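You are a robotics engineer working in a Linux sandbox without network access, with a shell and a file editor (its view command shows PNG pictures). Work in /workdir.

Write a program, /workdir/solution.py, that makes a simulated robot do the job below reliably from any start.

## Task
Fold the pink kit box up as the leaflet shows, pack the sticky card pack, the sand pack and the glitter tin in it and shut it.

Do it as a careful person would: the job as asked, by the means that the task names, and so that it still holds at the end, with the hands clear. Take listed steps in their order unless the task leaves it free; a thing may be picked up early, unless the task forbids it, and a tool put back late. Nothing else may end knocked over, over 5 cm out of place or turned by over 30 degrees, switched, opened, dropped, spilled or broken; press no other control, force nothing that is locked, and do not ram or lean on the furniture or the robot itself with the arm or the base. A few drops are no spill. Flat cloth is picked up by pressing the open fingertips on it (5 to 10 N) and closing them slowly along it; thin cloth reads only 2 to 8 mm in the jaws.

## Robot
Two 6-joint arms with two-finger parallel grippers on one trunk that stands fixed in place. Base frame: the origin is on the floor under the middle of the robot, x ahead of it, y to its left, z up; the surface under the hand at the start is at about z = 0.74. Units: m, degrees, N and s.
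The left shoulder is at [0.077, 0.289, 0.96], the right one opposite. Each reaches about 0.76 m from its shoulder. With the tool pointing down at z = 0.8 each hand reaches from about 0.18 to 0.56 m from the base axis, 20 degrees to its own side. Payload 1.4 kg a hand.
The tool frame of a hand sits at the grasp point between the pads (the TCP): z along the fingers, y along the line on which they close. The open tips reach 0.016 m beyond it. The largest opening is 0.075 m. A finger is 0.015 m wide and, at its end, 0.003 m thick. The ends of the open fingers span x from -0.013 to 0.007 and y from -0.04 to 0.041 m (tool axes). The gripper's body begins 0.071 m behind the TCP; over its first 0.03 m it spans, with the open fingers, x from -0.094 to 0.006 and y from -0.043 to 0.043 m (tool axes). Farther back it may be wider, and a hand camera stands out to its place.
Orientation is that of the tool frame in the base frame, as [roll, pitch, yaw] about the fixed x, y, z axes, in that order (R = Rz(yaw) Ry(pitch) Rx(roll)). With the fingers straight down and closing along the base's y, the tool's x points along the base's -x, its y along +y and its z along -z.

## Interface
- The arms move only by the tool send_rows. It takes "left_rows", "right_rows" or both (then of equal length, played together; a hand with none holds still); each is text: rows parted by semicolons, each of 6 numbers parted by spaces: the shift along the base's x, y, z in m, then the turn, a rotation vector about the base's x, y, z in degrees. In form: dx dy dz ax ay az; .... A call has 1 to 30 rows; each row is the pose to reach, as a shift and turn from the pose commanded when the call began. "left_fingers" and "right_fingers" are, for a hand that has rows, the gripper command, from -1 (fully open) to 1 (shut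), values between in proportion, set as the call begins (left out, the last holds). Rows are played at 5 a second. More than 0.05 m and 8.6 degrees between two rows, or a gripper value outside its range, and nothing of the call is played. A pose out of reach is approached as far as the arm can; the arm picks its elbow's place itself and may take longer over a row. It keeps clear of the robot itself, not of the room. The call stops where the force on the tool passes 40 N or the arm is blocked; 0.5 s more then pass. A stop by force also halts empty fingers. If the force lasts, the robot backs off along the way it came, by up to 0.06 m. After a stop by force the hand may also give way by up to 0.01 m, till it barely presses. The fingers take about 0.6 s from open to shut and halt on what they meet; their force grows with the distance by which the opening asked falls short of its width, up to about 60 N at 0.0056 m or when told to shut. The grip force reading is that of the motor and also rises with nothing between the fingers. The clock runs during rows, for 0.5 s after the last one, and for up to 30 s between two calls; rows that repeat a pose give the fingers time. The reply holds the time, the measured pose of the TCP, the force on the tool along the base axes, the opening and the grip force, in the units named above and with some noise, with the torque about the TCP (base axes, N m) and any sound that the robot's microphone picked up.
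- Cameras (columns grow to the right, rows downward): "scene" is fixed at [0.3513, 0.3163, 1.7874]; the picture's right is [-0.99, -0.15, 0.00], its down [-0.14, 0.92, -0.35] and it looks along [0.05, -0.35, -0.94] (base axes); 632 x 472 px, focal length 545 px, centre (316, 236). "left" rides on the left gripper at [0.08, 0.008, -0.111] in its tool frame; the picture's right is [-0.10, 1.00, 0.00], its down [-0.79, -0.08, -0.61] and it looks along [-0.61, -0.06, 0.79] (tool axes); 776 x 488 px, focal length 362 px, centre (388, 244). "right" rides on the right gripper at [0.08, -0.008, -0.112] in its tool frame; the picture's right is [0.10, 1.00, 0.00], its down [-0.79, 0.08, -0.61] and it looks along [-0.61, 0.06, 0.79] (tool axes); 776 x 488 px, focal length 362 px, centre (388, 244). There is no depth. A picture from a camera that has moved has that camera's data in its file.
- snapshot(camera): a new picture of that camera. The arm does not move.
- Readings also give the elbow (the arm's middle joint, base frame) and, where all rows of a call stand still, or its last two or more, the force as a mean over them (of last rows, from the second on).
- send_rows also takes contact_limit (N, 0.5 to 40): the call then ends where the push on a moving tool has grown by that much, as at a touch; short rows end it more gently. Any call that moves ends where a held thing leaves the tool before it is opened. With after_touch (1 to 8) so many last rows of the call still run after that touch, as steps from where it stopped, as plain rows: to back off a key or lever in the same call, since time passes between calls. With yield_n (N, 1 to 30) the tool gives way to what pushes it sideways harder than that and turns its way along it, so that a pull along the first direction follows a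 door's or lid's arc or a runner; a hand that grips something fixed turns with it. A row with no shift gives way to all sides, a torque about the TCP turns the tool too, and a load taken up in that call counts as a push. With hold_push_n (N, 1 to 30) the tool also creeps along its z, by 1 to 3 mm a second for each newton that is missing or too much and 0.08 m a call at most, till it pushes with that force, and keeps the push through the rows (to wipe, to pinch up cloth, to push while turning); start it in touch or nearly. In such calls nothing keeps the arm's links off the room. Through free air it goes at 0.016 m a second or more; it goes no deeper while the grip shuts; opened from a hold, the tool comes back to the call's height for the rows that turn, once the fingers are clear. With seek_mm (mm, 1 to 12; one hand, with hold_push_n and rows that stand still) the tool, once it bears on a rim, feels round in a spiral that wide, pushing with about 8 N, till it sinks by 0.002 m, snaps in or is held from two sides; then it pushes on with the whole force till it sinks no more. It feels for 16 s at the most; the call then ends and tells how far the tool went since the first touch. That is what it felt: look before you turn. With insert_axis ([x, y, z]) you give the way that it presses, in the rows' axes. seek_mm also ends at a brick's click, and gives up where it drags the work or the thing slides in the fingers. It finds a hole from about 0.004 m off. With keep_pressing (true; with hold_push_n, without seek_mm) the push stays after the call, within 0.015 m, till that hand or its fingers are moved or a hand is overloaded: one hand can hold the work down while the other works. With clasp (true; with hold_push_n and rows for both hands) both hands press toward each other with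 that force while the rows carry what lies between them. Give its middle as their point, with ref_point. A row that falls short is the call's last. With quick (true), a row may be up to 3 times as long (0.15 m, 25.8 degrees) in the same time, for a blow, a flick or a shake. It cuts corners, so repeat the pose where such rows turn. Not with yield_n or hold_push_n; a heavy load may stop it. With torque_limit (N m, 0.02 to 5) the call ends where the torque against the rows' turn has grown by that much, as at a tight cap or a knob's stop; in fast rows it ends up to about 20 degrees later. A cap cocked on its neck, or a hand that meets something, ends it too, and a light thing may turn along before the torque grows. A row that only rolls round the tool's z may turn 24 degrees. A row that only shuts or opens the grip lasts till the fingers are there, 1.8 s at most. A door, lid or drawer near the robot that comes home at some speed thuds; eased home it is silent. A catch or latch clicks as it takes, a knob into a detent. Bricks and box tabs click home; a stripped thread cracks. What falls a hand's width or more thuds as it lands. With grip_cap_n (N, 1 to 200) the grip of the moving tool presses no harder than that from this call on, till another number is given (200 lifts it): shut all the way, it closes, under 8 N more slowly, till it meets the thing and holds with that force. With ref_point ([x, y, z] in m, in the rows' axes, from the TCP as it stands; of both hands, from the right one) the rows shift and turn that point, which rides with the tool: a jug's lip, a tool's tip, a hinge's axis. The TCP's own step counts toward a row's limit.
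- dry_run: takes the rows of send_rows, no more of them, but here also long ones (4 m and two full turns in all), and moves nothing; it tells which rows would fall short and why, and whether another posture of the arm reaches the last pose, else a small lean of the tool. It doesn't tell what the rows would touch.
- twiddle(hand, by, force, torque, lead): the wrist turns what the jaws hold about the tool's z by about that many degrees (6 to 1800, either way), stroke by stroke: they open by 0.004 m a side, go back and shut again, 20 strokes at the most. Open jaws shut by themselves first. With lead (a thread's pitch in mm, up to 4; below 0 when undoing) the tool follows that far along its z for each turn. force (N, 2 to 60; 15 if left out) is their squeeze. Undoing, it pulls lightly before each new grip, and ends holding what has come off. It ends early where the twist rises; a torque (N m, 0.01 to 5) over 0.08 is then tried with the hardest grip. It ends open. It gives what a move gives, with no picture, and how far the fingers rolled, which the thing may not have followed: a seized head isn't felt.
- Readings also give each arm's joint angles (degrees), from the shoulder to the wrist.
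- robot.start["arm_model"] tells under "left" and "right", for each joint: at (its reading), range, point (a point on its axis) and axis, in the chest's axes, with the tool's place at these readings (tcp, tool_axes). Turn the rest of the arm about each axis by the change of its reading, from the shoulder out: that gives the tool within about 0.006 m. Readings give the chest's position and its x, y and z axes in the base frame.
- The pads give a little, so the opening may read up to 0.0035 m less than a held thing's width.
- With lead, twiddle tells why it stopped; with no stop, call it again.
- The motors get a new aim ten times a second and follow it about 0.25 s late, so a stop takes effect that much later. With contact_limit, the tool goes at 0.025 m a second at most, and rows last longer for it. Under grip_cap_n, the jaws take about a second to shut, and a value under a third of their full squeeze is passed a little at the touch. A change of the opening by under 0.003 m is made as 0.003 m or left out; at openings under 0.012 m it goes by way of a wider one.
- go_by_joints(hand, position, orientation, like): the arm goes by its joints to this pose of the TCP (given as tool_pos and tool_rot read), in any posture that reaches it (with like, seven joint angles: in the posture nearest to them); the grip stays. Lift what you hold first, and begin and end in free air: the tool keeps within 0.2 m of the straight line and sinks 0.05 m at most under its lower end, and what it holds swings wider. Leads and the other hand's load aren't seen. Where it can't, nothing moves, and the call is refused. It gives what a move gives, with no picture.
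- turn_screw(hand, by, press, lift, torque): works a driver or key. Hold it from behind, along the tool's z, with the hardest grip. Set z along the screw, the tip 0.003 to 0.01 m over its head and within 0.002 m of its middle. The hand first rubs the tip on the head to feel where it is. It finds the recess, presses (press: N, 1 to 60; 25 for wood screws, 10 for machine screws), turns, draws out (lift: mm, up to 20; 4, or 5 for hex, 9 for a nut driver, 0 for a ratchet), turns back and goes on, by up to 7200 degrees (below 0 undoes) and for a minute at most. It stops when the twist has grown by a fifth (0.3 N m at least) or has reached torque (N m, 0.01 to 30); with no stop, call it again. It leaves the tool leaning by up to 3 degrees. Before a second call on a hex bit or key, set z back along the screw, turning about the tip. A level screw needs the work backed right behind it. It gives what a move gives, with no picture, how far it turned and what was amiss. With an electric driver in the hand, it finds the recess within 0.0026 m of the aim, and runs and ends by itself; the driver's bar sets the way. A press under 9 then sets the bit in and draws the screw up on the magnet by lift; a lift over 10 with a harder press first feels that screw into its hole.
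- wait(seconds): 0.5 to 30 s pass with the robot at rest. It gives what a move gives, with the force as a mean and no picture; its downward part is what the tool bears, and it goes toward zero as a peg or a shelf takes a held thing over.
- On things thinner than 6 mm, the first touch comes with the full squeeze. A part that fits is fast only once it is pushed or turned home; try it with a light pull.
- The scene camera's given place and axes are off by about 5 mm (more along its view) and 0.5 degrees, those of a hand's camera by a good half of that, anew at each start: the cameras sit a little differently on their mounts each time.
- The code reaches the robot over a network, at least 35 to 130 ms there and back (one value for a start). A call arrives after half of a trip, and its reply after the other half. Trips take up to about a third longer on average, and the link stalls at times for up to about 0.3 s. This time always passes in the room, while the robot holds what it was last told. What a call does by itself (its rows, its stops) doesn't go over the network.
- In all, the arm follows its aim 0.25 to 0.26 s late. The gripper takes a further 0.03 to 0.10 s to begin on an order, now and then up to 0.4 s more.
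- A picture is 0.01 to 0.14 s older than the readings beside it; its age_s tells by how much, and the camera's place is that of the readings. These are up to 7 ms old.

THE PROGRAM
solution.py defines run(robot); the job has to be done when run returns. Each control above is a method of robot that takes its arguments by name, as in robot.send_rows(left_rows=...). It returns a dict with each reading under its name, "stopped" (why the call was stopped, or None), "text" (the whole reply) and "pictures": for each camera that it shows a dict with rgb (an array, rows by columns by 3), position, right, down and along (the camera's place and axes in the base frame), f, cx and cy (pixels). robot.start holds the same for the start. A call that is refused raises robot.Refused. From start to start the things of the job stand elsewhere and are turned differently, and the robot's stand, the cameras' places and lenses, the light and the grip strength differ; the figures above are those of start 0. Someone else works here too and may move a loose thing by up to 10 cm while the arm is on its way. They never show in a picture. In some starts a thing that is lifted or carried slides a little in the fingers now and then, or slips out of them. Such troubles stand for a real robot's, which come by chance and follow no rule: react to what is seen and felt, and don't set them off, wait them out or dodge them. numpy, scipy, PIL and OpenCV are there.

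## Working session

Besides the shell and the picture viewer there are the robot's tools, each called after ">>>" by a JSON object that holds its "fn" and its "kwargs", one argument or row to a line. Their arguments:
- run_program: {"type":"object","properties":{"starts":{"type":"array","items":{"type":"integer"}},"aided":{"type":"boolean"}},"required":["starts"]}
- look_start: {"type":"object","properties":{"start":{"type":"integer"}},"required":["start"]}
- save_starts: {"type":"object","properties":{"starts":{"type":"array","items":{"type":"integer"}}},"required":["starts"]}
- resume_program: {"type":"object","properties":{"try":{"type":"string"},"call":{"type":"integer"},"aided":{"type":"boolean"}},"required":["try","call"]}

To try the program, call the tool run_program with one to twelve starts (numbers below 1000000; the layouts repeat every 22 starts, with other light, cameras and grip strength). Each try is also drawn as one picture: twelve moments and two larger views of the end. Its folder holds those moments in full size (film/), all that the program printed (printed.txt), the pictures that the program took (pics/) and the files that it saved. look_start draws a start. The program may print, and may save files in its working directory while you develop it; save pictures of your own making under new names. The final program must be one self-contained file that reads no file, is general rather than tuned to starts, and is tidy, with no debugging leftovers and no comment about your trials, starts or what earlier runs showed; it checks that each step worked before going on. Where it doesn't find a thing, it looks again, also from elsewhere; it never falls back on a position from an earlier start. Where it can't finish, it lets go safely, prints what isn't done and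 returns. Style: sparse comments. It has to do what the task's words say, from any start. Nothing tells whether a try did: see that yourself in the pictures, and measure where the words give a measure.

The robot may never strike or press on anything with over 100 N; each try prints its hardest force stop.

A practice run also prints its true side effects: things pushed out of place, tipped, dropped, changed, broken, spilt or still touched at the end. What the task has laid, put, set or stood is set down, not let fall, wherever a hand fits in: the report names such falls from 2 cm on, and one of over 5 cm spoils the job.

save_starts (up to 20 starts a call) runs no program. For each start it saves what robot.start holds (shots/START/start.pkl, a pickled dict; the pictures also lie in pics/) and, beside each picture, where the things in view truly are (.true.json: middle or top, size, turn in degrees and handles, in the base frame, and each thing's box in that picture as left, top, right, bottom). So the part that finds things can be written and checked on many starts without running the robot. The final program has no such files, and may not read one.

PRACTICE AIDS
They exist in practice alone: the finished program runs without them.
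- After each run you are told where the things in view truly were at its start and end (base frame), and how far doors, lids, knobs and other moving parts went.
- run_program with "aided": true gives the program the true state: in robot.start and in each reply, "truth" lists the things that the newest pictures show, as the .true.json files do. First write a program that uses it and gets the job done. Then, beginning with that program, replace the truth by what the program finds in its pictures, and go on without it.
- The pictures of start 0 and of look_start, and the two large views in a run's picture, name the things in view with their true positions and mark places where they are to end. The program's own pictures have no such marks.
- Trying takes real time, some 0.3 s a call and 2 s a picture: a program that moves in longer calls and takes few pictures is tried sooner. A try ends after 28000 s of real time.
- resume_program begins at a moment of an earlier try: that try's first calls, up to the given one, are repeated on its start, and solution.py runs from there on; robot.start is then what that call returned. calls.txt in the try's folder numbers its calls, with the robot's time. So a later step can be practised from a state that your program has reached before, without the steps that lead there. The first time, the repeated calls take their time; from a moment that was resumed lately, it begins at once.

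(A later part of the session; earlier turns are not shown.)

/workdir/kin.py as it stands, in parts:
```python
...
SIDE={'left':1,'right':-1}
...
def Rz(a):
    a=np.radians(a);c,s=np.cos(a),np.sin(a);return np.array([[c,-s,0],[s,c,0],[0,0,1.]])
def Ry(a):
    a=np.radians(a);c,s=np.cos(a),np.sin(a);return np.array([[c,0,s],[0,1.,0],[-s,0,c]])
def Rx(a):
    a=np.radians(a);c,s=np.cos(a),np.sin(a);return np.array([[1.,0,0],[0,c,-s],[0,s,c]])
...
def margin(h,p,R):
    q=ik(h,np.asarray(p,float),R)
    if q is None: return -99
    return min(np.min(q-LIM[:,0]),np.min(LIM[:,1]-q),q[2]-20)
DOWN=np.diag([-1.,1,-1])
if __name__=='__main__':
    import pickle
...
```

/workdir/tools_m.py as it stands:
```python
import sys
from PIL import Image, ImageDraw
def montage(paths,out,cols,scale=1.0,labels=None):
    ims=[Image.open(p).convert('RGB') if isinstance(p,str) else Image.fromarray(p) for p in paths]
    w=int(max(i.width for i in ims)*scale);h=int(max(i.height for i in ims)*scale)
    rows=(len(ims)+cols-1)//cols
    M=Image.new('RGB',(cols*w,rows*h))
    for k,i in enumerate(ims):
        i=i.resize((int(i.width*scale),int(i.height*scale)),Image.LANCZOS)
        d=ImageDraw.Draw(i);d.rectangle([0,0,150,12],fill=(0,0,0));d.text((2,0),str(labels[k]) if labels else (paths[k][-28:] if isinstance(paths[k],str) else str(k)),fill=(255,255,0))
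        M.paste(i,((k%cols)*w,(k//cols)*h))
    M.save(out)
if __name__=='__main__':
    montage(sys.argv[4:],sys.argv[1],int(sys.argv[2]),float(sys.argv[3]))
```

View /workdir/tmp/a.png

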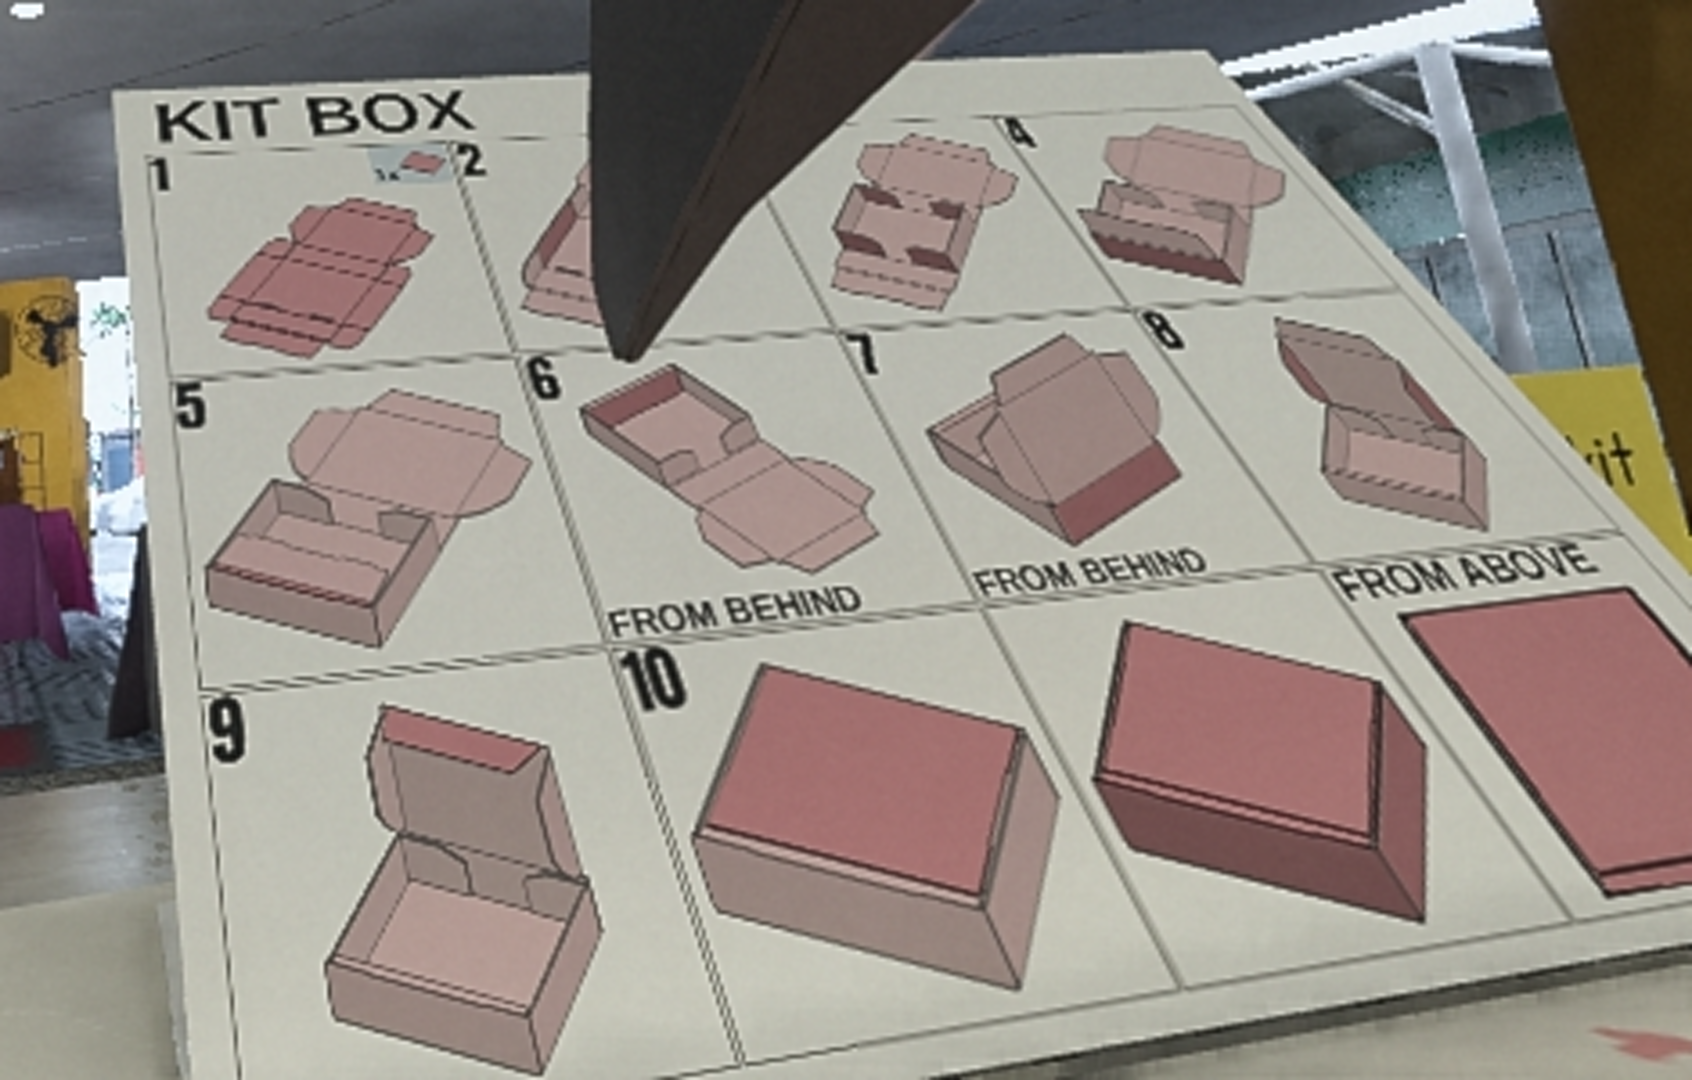

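View /workdir/tmp/b.png

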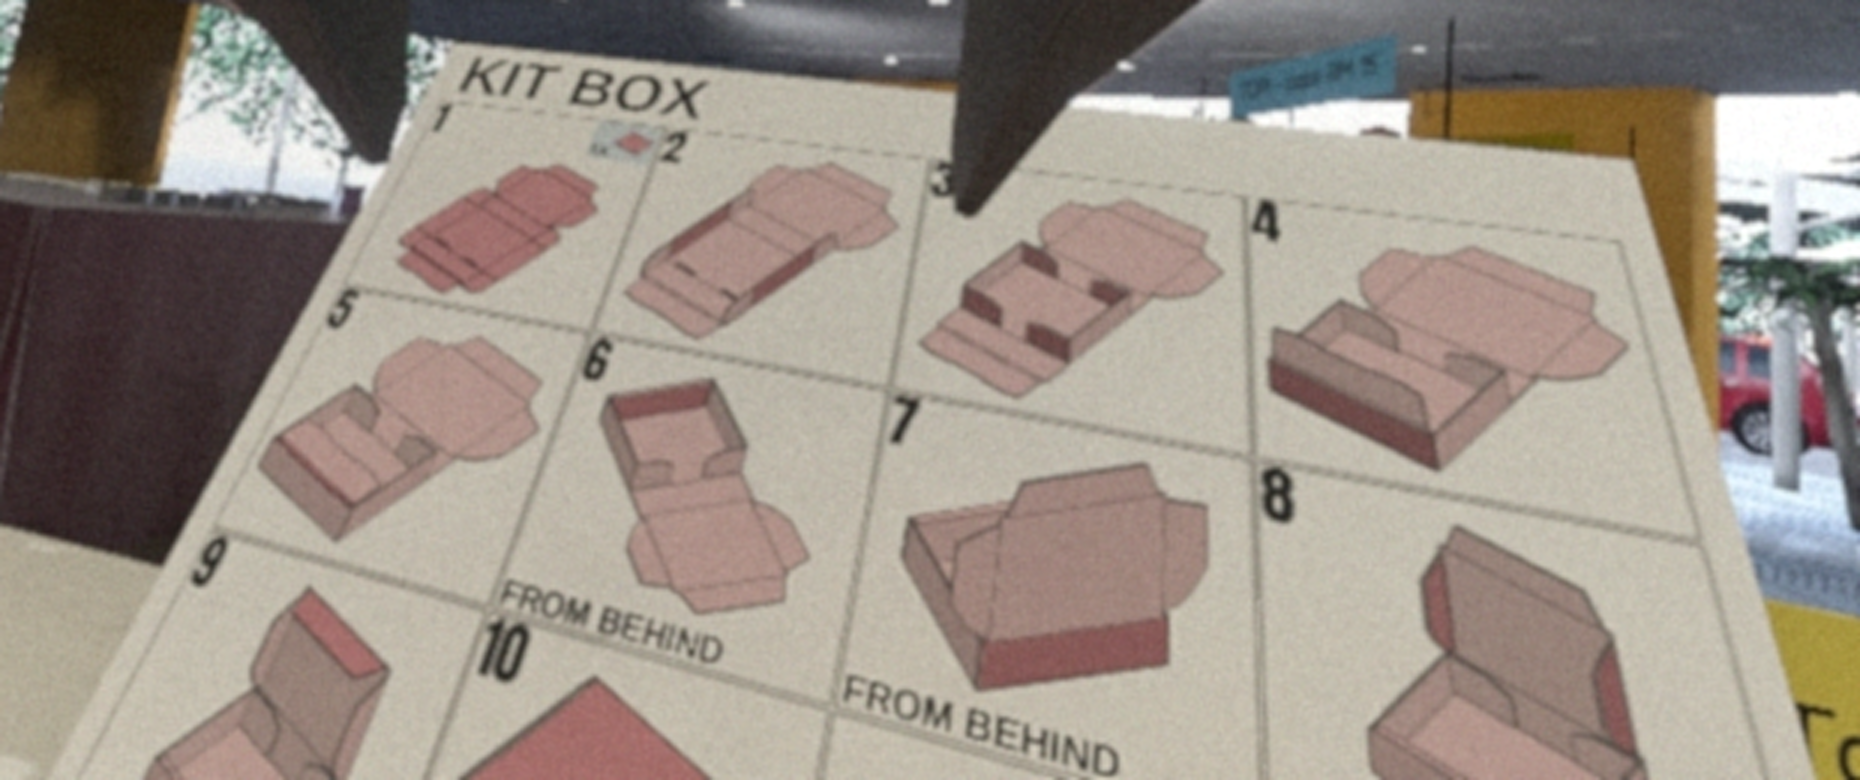

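```bash
cd /workdir; python3 - <<'E'
import json,numpy as np
np.set_printoptions(precision=1,suppress=True,linewidth=200)
acc={}
for s in range(22):
    T={}
    for c in ['scene','left','right']:
        for t in json.load(open(f'shots/{s}/pics/000_{c}.true.json'))['things']: T[t['name']]=t
    b=T['pink kit box'];y=np.radians(b['yaw'])
    if 'pink kit box lid flap' in T and 'pink kit box inner wall' in T:
        d=np.array(T['pink kit box lid flap']['centre'])-T['pink kit box inner wall']['centre'];y=np.arctan2(d[1],d[0])-np.pi/2
    R=np.array([[np.cos(y),np.sin(y),0],[-np.sin(y),np.cos(y),0],[0,0,1]])
    c=np.array(b['centre']);c[2]=.74
    print(s,round(np.degrees(y),1),b['yaw'],T.get('leaflet'))
    for n,t in T.items():
        if not n.startswith('pink'): continue
        for k in ['centre','pivot','top']:
            if k in t: acc.setdefault((n,k),[]).append(R@(np.array(t[k])-c)*1000)
        if 'handles' in t: acc.setdefault((n,'handle'),[]).append(R@(np.array(t['handles'][0])-c)*1000)
        if 'axis' in t: acc.setdefault((n,'axis'),[]).append(R@np.array(t['axis']))
for k in sorted(acc): print(k,np.mean(acc[k],0),np.std(acc[k],0),len(acc[k]))
E
```

```text
0 -17.3 -17.0 None
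1 -92.0 -92.0 None
2 -57.0 -57.0 None
3 -117.0 -117.0 None
4 -25.0 -25.0 None
5 131.0 131.0 None
6 -41.0 -41.0 None
7 -10.0 -10.0 None
8 -87.0 -87.0 None
9 -61.0 -61.0 None
10 69.0 69.0 None
11 69.0 69.0 None
12 -113.0 -113.0 None
13 29.0 29.0 None
14 -132.0 -132.0 None
15 99.0 99.0 None
16 -87.0 -87.0 None
17 -11.0 -11.0 None
18 -93.0 -93.0 None
19 -74.0 -74.0 None
20 107.0 107.0 None
21 -78.0 -78.0 None
('pink kit box', 'centre') [0. 0. 1.] [0. 0. 0.] 22
('pink kit box back wall', 'axis') [ 1. -0.  0.] [0. 0. 0.] 22
('pink kit box back wall', 'centre') [ 0.2 91.7  1. ] [0.6 0.4 0. ] 22
('pink kit box back wall', 'pivot') [ 0.2 69.   1. ] [0.5 0.3 0. ] 22
('pink kit box front wall', 'axis') [-1.  0.  0.] [0. 0. 0.] 21
('pink kit box front wall', 'centre') [ -0.3 -91.8   1. ] [0.6 0.4 0. ] 21
('pink kit box front wall', 'pivot') [ -0.2 -69.    1. ] [0.6 0.3 0. ] 21
('pink kit box inner wall', 'axis') [-1.  0.  0.] [0. 0. 0.] 16
('pink kit box inner wall', 'centre') [  -0.3 -143.3    1. ] [0.8 0.4 0. ] 16
('pink kit box inner wall', 'handle') [  -0.1 -157.1    1. ] [0.8 0.3 0. ] 16
('pink kit box inner wall', 'pivot') [  -0.3 -120.9    1. ] [0.7 0.4 0. ] 16
('pink kit box inside', 'top') [-0.1  1.6  3. ] [0.5 0.4 0. ] 21
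('pink kit box left back ear', 'axis') [ 1. -0.  0.] [0. 0. 0.] 21
('pink kit box left back ear', 'centre') [-98.7  91.4   1. ] [0.5 0.6 0. ] 21
('pink kit box left back ear', 'handle') [-89.6 110.5   1. ] [0.7 0.6 0. ] 21
('pink kit box left back ear', 'pivot') [-99.6  66.    1. ] [0.4 0.7 0. ] 21
('pink kit box left front ear', 'axis') [-1.  0.  0.] [0. 0. 0.] 21
('pink kit box left front ear', 'centre') [-99.2 -94.2   1. ] [0.6 0.6 0. ] 21
('pink kit box left front ear', 'handle') [ -90.2 -116.3    1. ] [0.8 0.5 0. ] 21
('pink kit box left front ear', 'pivot') [-100.   -65.4    1. ] [0.5 0.6 0. ] 21
('pink kit box left lid wing', 'axis') [0. 1. 0.] [0. 0. 0.] 17
('pink kit box left lid wing', 'centre') [-88.5 181.2   1. ] [0.8 0.6 0. ] 17
('pink kit box left lid wing', 'handle') [-100.7  191.4    1. ] [0.8 0.6 0. ] 17
('pink kit box left lid wing', 'pivot') [-71.5 178.4   1. ] [0.9 0.6 0. ] 17
('pink kit box left side', 'axis') [0. 1. 0.] [0. 0. 0.] 21
('pink kit box left side', 'centre') [-99.1   0.2   1. ] [0.5 0.5 0. ] 21
('pink kit box left side', 'pivot') [-76.5   0.3   1. ] [0.4 0.5 0. ] 21
('pink kit box lid', 'axis') [ 1. -0.  0.] [0. 0. 0.] 14
('pink kit box lid', 'centre') [  0.5 178.4   1. ] [0.8 0.4 0. ] 14
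('pink kit box lid', 'pivot') [  0.4 114.1   1. ] [0.4 0.3 0. ] 14
('pink kit box lid flap', 'axis') [1. 0. 0.] [0. 0. 0.] 4
('pink kit box lid flap', 'centre') [ -0.5 260.2   1. ] [0.2 0.3 0. ] 4
('pink kit box lid flap', 'handle') [ -0.2 271.1   1. ] [0.5 0.4 0. ] 4
('pink kit box lid flap', 'pivot') [ -0.4 242.1   1. ] [0.5 0.3 0. ] 4
('pink kit box right back ear', 'axis') [ 1. -0.  0.] [0. 0. 0.] 17
('pink kit box right back ear', 'centre') [99.  90.9  1. ] [0.5 0.5 0. ] 17
('pink kit box right back ear', 'handle') [ 95. 110.   1.] [0.5 0.5 0. ] 17
('pink kit box right back ear', 'pivot') [99.8 65.6  1. ] [0.5 0.5 0. ] 17
('pink kit box right front ear', 'axis') [-1.  0.  0.] [0. 0. 0.] 19
('pink kit box right front ear', 'centre') [ 98.9 -94.6   1. ] [0.6 0.5 0. ] 19
('pink kit box right front ear', 'handle') [  94.5 -116.7    1. ] [0.7 0.6 0. ] 19
('pink kit box right front ear', 'pivot') [ 99.6 -65.9   1. ] [0.6 0.4 0. ] 19
('pink kit box right lid wing', 'axis') [-0. -1.  0.] [0. 0. 0.] 9
('pink kit box right lid wing', 'centre') [ 88.9 181.    1. ] [0.6 0.5 0. ] 9
('pink kit box right lid wing', 'handle') [100.8 191.3   1. ] [0.7 0.7 0. ] 9
('pink kit box right lid wing', 'pivot') [ 72.  178.4   1. ] [0.7 0.3 0. ] 9
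('pink kit box right side', 'axis') [-0. -1.  0.] [0. 0. 0.] 21
('pink kit box right side', 'centre') [99.2 -0.2  1. ] [0.5 0.5 0. ] 21
('pink kit box right side', 'pivot') [76.5 -0.1  1. ] [0.4 0.6 0. ] 21
('pink kit box wall top', 'axis') [-1.  0.  0.] [0. 0. 0.] 20
('pink kit box wall top', 'centre') [  -0.2 -117.7    1. ] [0.7 0.5 0. ] 20
('pink kit box wall top', 'pivot') [  -0.3 -114.     1. ] [0.8 0.3 0. ] 20
```

View /workdir/runs/004_start0/pics/005_left.png

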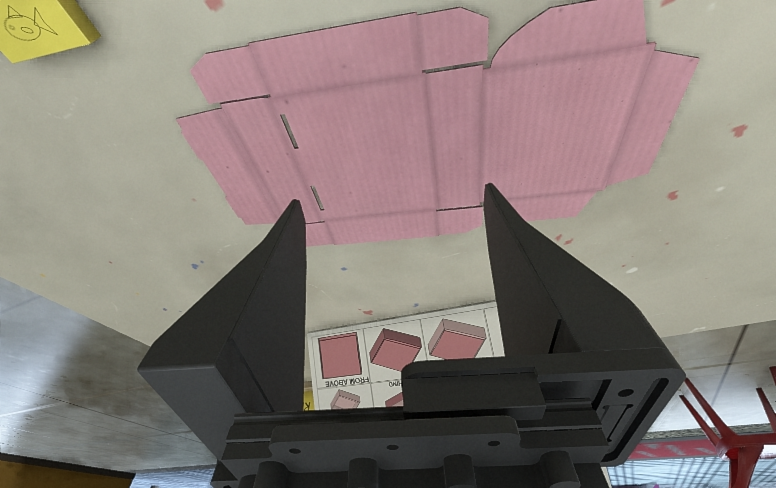

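```bash
cd /workdir; cat > dev.py <<'E'
import numpy as np, pickle, cv2
from kin import *
Z0=.74
def rv(R): return np.degrees(Rot.from_matrix(R).as_rotvec())
def eul(e): return Rot.from_euler('xyz',e,degrees=True).as_matrix()
def rvm(v): return Rot.from_rotvec(np.radians(v)).as_matrix()
class Bot:
    def __init__(s,robot):
        s.r=robot;s.last=robot.start;s.cmd={};s.log=[]
        if 'left_tool_pos' not in s.last: s.last=robot.wait(seconds=.5)
        for h in SIDE: s.cmd[h]=s.pose(h)
    def pose(s,h): return np.array(s.last[h+'_tool_pos']),eul(s.last[h+'_tool_rot'])
    def q(s,h): return np.delete(s.last[h+'_joint angles'],2)
    def go(s,h,p,R):
        try:
            s.last=s.r.go_by_joints(hand=h,position=list(map(float,p)),orientation=list(map(float,Rot.from_matrix(R).as_euler('xyz',degrees=True))))
            s.cmd[h]=(np.array(p,float),R);return True
        except s.r.Refused as e: print('refused',e,margin(h,p,R));return False
    def snap(s,c):
        r=s.r.snapshot(camera=c);p=r['pictures'][c]
        s.log.append(dict(cam=c,pic=p,read={k:v for k,v in s.last.items() if k not in('pictures','text')},truth=r.get('truth')))
        return p
    def dump(s): pickle.dump(s.log,open('log.pkl','wb'))
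E
cat > solution.py <<'E'
import numpy as np, os, sys
sys.path.insert(0,'/workdir')
from dev import *
def run(robot):
    b=Bot(robot);rng=np.random.default_rng(0)
    T={t['name']:t for t in robot.start['truth']}
    c=np.array(T['pink kit box']['centre']);B=Rz(T['pink kit box']['yaw'])
    for h in SIDE: b.go(h,[0.25,0.5*SIDE[h],0.98],DOWN)
    b.snap('scene')
    for h in SIDE:
        n=0
        while n<12:
            tgt=c+B@[rng.uniform(-.06,.06),rng.uniform(-.1,.2),0]
            R=Rz(rng.uniform(-110,110))@Ry(rng.uniform(-35,25))@Rx(rng.uniform(-25,25))@DOWN
            cam=tgt-R@np.array([-.28,0,.96])*rng.uniform(.2,.38)
            p=cam-R@[.08,0,-.111]
            if margin(h,p,R)<10 or p[2]<.8 or p[0]<.26 or p[1]*SIDE[h]<-.1: continue
            if b.go(h,p,R): 
                b.last=robot.wait(seconds=.5);b.snap(h)
            n+=1
        b.go(h,[0.25,0.5*SIDE[h],0.98],DOWN)
    b.dump()
E
```

```text
(no output)
```

>>> {"fn": "run_program", "kwargs": {
  "starts": [0,16,9],
  "aided": true
}}

```text
start 0: the program ran to its end; ended at 61 s after 77 calls; force stops 0; side effects: none; picture: runs/005_start0/film.png
truly, at the start (base frame, m): pink kit box middle [0.51, -0.084, 0.741], turned -17.0 degrees; sticky card pack middle [0.283, -0.243, 0.748], turned 75.0 degrees; pink kit box inside top [0.51, -0.083, 0.743], turned -17.0 degrees; sand pack middle [0.356, 0.245, 0.749], turned -153.0 degrees; glitter tin middle [0.323, 0.147, 0.749], turned -90.0 degrees; pink kit box left front ear middle [0.387, -0.145, 0.741], turned to -0.0 degrees (shut 90.0, open 0.0); pink kit box left side middle [0.415, -0.055, 0.741], turned to -0.0 degrees (shut 90.0, open 0.0); pink kit box left back ear middle [0.443, 0.032, 0.741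], turned to 0.0 degrees (shut 90.0, open 0.0); pink kit box left lid wing middle [0.479, 0.115, 0.741], turned to 0.0 degrees (shut 90.0, open 0.0); pink kit box front wall middle [0.482, -0.172, 0.741], turned to -0.0 degrees (shut 90.0, open 0.0); pink kit box wall top middle [0.475, -0.197, 0.741], turned to -0.0 degrees (shut 90.0, open 0.0); pink kit box inner wall middle [0.467, -0.221, 0.741], turned to 0.0 degrees (shut 90.0, open 0.0); pink kit box back wall middle [0.537, 0.003, 0.741], turned to -0.0 degrees (shut 90.0, open 0.0); pink kit box lid middle [0.563, 0.086, 0.741], turned to 0.0 degrees (shut 90.0, open 0.0); pink kit box right front ear middle [0.576, -0.204, 0.741], turned to -0.0 degrees (shut 90.0, open 0.0); pink kit box lid flap middle [0.587, 0.164, 0.741], turned to 0.0 degrees (shut 90.0, open 0.0)
truly, at the end (base frame, m): pink kit box middle [0.51, -0.084, 0.741], turned -17.0 degrees; sticky card pack middle [0.283, -0.243, 0.748], turned 75.0 degrees; pink kit box inside top [0.51, -0.083, 0.743], turned -17.0 degrees; sand pack middle [0.356, 0.245, 0.749], turned -153.0 degrees; glitter tin middle [0.323, 0.147, 0.749], turned -90.0 degrees; pink kit box inner wall middle [0.467, -0.221, 0.741], turned to 0.0 degrees (shut 90.0, open 0.0); pink kit box wall top middle [0.475, -0.197, 0.741], turned to -0.0 degrees (shut 90.0, open 0.0); pink kit box left front ear middle [0.387, -0.145, 0.741], turned to -0.0 degrees (shut 90.0, open 0.0)
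truly, parts that move: pink kit box left front ear turns from 90 (shut) to 0 (open) degrees: -0 at the start, -0 to -0 on the way, -0 at the end; pink kit box left side turns from 90 (shut) to 0 (open) degrees: -0 at the start, -0 to -0 on the way, -0 at the end; pink kit box left back ear turns from 90 (shut) to 0 (open) degrees: 0 at the start, 0 to 0 on the way, 0 at the end; pink kit box left lid wing turns from 90 (shut) to 0 (open) degrees: 0 at the start, 0 to 0 on the way, 0 at the end; pink kit box front wall turns from 90 (shut) to 0 (open) degrees: -0 at the start, -0 to -0 on the way, -0 at the end; pink kit box wall top turns from 90 (shut) to 0 (open) degrees: -0 at the start, -0 to -0 on the way, -0 at the end; pink kit box inner wall turns from 90 (shut) to 0 (open) degrees: 0 at the start, 0 to 0 on the way, 0 at the end; pink kit box back wall turns from 90 (shut) to 0 (open) degrees: -0 at the start, -0 to -0 on the way, -0 at the end

start 16: the program ran to its end; ended at 69 s after 77 calls; force stops 0; side effects: none; picture: runs/005_start16/film.png
truly, at the start (base frame, m): pink kit box middle [0.35, 0.002, 0.741], turned -87.0 degrees; sticky card pack middle [0.296, -0.171, 0.748], turned -22.0 degrees; pink kit box inside top [0.352, 0.002, 0.743], turned -87.0 degrees; sand pack middle [0.27, 0.217, 0.749], turned 164.0 degrees; glitter tin middle [0.36, 0.284, 0.749], turned -146.0 degrees; pink kit box front wall middle [0.259, -0.002, 0.741], turned to -0.0 degrees (shut 90.0, open 0.0); pink kit box wall top middle [0.233, -0.003, 0.741], turned to -0.0 degrees (shut 90.0, open 0.0); pink kit box right front ear middle [0.261, -0.101, 0.741], turned to -0.0 degrees (shut 90.0, open 0.0); pink kit box inner wall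 middle [0.207, -0.004, 0.741], turned to 0.0 degrees (shut 90.0, open 0.0); pink kit box right side middle [0.355, -0.097, 0.741], turned to -0.0 degrees (shut 90.0, open 0.0); pink kit box left front ear middle [0.252, 0.097, 0.741], turned to -0.0 degrees (shut 90.0, open 0.0); pink kit box left side middle [0.346, 0.101, 0.741], turned to -0.0 degrees (shut 90.0, open 0.0); pink kit box back wall middle [0.442, 0.006, 0.741], turned to -0.0 degrees (shut 90.0, open 0.0); pink kit box right back ear middle [0.446, -0.093, 0.741], turned to 0.0 degrees (shut 90.0, open 0.0); pink kit box left back ear middle [0.437, 0.105, 0.741], turned to 0.0 degrees (shut 90.0, open 0.0); pink kit box lid middle [0.529, 0.01, 0.741], turned to -0.0 degrees (shut 90.0, open 0.0)
truly, at the end (base frame, m): pink kit box middle [0.35, 0.002, 0.741], turned -87.0 degrees; sticky card pack middle [0.296, -0.171, 0.748], turned -22.0 degrees; pink kit box inside top [0.352, 0.002, 0.743], turned -87.0 degrees; sand pack middle [0.27, 0.217, 0.749], turned 164.0 degrees; glitter tin middle [0.36, 0.284, 0.749], turned -146.0 degrees
truly, parts that move: pink kit box front wall turns from 90 (shut) to 0 (open) degrees: -0 at the start, -0 to -0 on the way, -0 at the end; pink kit box wall top turns from 90 (shut) to 0 (open) degrees: -0 at the start, -0 to -0 on the way, -0 at the end; pink kit box right front ear turns from 90 (shut) to 0 (open) degrees: -0 at the start, -0 to -0 on the way, -0 at the end; pink kit box inner wall turns from 90 (shut) to 0 (open) degrees: 0 at the start, 0 to 0 on the way, 0 at the end; pink kit box right side turns from 90 (shut) to 0 (open) degrees: -0 at the start, -0 to -0 on the way, -0 at the end; pink kit box left front ear turns from 90 (shut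) to 0 (open) degrees: -0 at the start, -0 to -0 on the way, -0 at the end; pink kit box left side turns from 90 (shut) to 0 (open) degrees: -0 at the start, -0 to -0 on the way, -0 at the end; pink kit box back wall turns from 90 (shut) to 0 (open) degrees: -0 at the start, -0 to -0 on the way, -0 at the end

start 9: the program ran to its end; ended at 67 s after 77 calls; force stops 0; side effects: none; picture: runs/005_start9/film.png
truly, at the start (base frame, m): pink kit box middle [0.41, 0.013, 0.741], turned -61.0 degrees; sticky card pack middle [0.312, -0.217, 0.748], turned 100.0 degrees; pink kit box inside top [0.411, 0.014, 0.743], turned -61.0 degrees; sand pack middle [0.271, 0.337, 0.749], turned -94.0 degrees; glitter tin middle [0.356, 0.254, 0.749], turned -33.0 degrees; pink kit box inner wall middle [0.284, -0.056, 0.741], turned to 0.0 degrees (shut 90.0, open 0.0); pink kit box wall top middle [0.306, -0.044, 0.741], turned to -0.0 degrees (shut 90.0, open 0.0); pink kit box front wall middle [0.329, -0.031, 0.741], turned to -0.0 degrees (shut 90.0, open 0.0); pink kit box left front ear middle [0.279, 0.054, 0.741], turned to -0.0 degrees (shut 90.0, open 0.0); pink kit box right front ear middle [0.375, -0.119, 0.741], turned to -0.0 degrees (shut 90.0, open 0.0); pink kit box left side middle [0.362, 0.1, 0.741], turned to -0.0 degrees (shut 90.0, open 0.0); pink kit box right side middle [0.457, -0.074, 0.741], turned to -0.0 degrees (shut 90.0, open 0.0); pink kit box back wall middle [0.49, 0.057, 0.741], turned to -0.0 degrees (shut 90.0, open 0.0); pink kit box left back ear middle [0.442, 0.144, 0.741], turned to 0.0 degrees (shut 90.0, open 0.0); pink kit box right back ear middle [0.537, -0.03, 0.741], turned to 0.0 degrees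 (shut 90.0, open 0.0); pink kit box left lid wing middle [0.525, 0.178, 0.741], turned to 0.0 degrees (shut 90.0, open 0.0)
truly, at the end (base frame, m): pink kit box middle [0.41, 0.013, 0.741], turned -61.0 degrees; sticky card pack middle [0.312, -0.217, 0.748], turned 100.0 degrees; pink kit box inside top [0.411, 0.014, 0.743], turned -61.0 degrees; sand pack middle [0.271, 0.337, 0.749], turned -94.0 degrees; glitter tin middle [0.356, 0.254, 0.749], turned -33.0 degrees
truly, parts that move: pink kit box inner wall turns from 90 (shut) to 0 (open) degrees: 0 at the start, 0 to 0 on the way, 0 at the end; pink kit box wall top turns from 90 (shut) to 0 (open) degrees: -0 at the start, -0 to -0 on the way, -0 at the end; pink kit box front wall turns from 90 (shut) to 0 (open) degrees: -0 at the start, -0 to -0 on the way, -0 at the end; pink kit box left front ear turns from 90 (shut) to 0 (open) degrees: -0 at the start, -0 to -0 on the way, -0 at the end; pink kit box right front ear turns from 90 (shut) to 0 (open) degrees: -0 at the start, -0 to -0 on the way, -0 at the end; pink kit box left side turns from 90 (shut) to 0 (open) degrees: -0 at the start, -0 to -0 on the way, -0 at the end; pink kit box right side turns from 90 (shut) to 0 (open) degrees: -0 at the start, -0 to -0 on the way, -0 at the end; pink kit box back wall turns from 90 (shut) to 0 (open) degrees: -0 at the start, -0 to -0 on the way, -0 at the end
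```

```bash
cd /workdir; python3 - <<'E'
import pickle
from tools_m import montage
L=pickle.load(open('runs/005_start0/log.pkl','rb'))
montage([l['pic']['rgb'] for l in L[1:13]]+[l['pic']['rgb'] for l in pickle.load(open('runs/005_start9/log.pkl','rb'))[1:25:3]],'tmp/m.png',4,.55)
E
```

```text
(no output)
```

View /workdir/tmp/m.png

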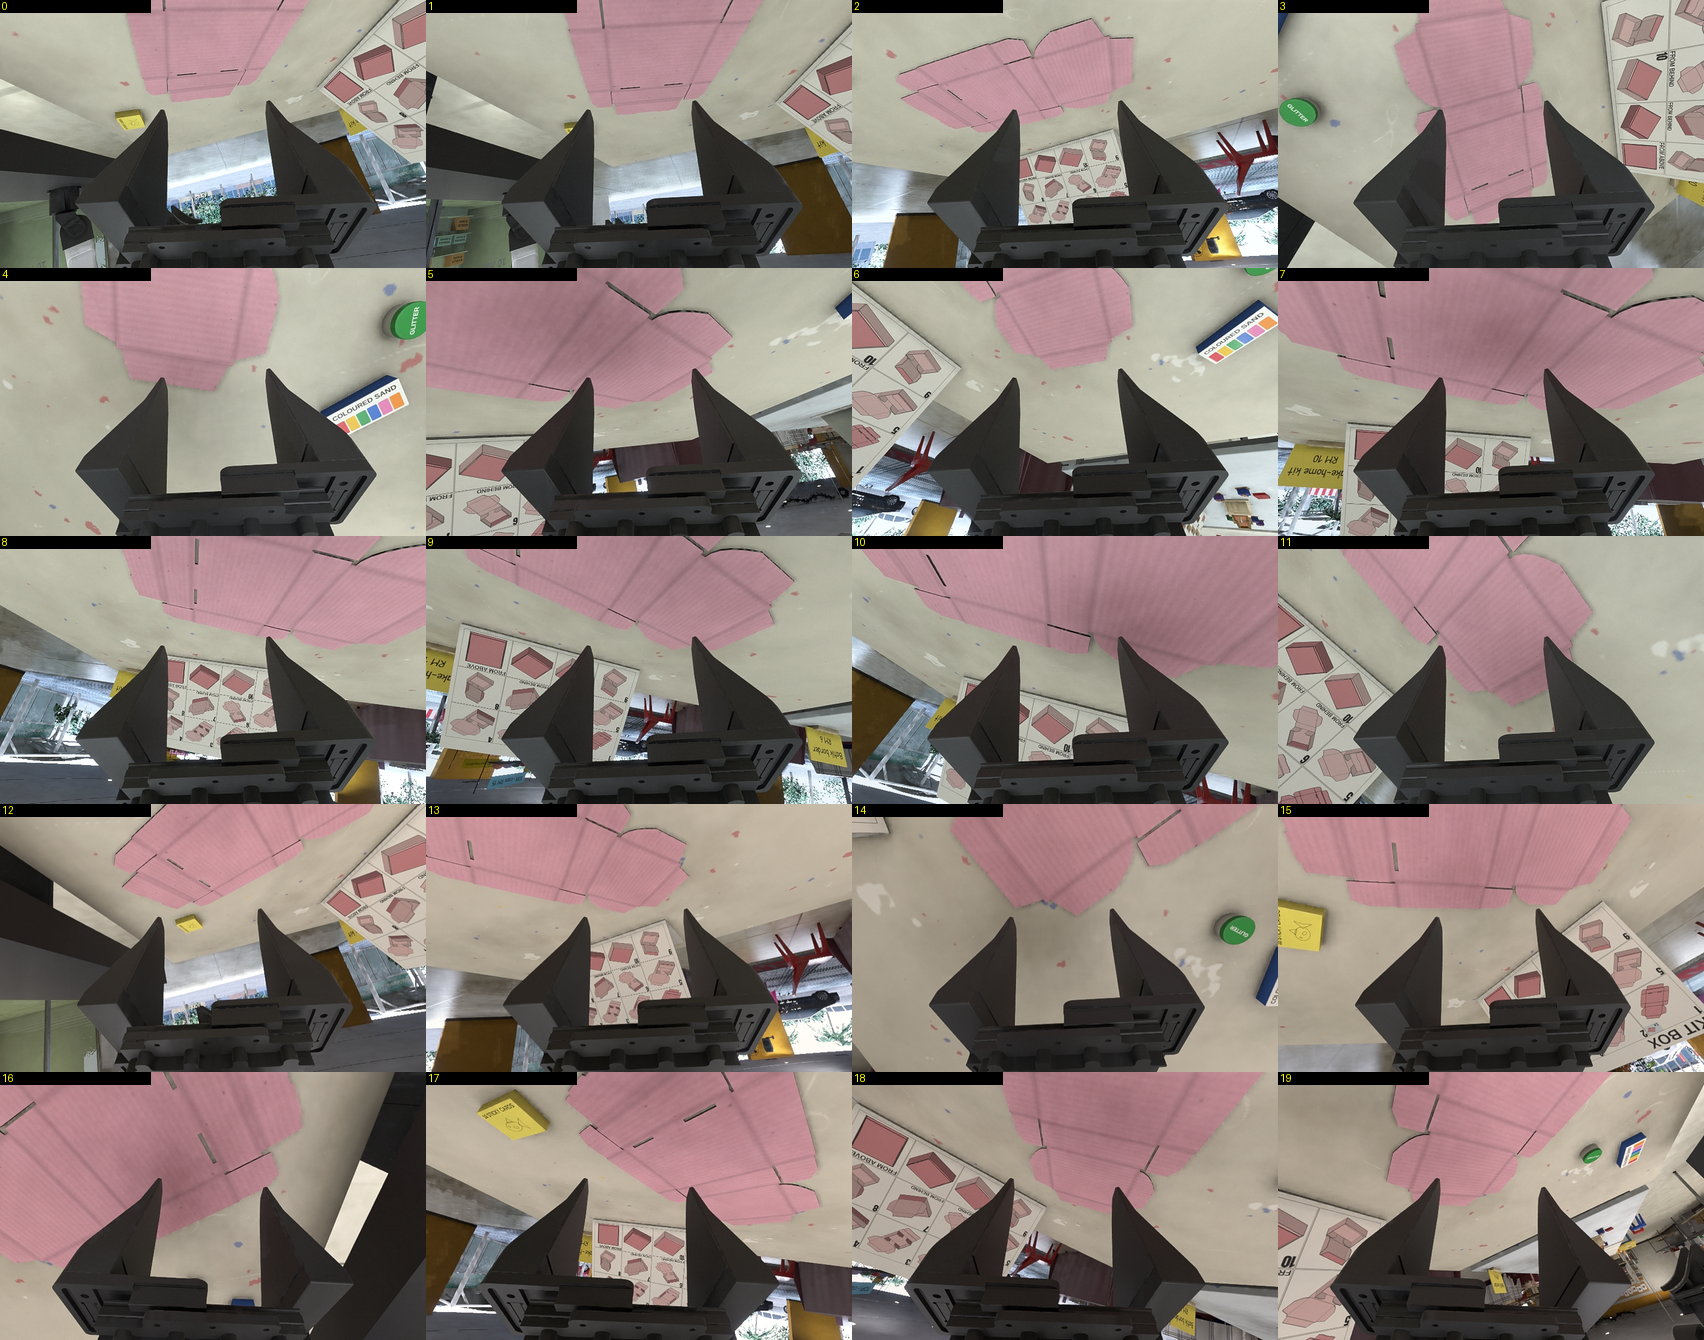

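```bash
cd /workdir; cat > tmp/o.py <<'E'
import pickle,json,numpy as np,cv2,sys
sys.path.insert(0,'/workdir')
from kin import *
S=3.0
xs=np.arange(-140,140,1/S);ys=np.arange(300,-190,-1/S)
X,Y=np.meshgrid(xs,ys)
def ortho(p,c,yaw):
    P=np.stack([X,Y,0*X],-1)/1000@Rz(yaw).T+[c[0],c[1],.743]-p['position']
    z=P@p['along'];u=P@p['right']/z*p['f']+p['cx']-.5;v=P@p['down']/z*p['f']+p['cy']-.5
    return cv2.remap(p['rgb'],u.astype('f4'),v.astype('f4'),cv2.INTER_CUBIC)
def grid(o):
    o=o.copy()
    for x in range(-140,140,20):
        r=int((x+140)*S);cv2.line(o,(r,0),(r,8),(0,0,255),1);cv2.putText(o,str(x),(r-10,20),0,.4,(0,0,255))
    for y in range(-180,300,20):
        r=int((300-y)*S);cv2.line(o,(0,r),(8,r),(0,0,255),1);cv2.putText(o,str(y),(10,r+4),0,.4,(0,0,255))
    return o
if __name__=='__main__':
    out=[]
    for s,k in [(0,0),(9,0)]:
        L=pickle.load(open(f'runs/005_start{s}/log.pkl','rb'));T={t['name']:t for t in L[0]['truth']}['pink kit box']
        out.append(grid(ortho(L[k]['pic'],T['centre'],T['yaw'])))
    cv2.imwrite('tmp/a.png',np.hstack(out)[...,::-1])
E
python3 tmp/o.py
```

```text
(no output)
```

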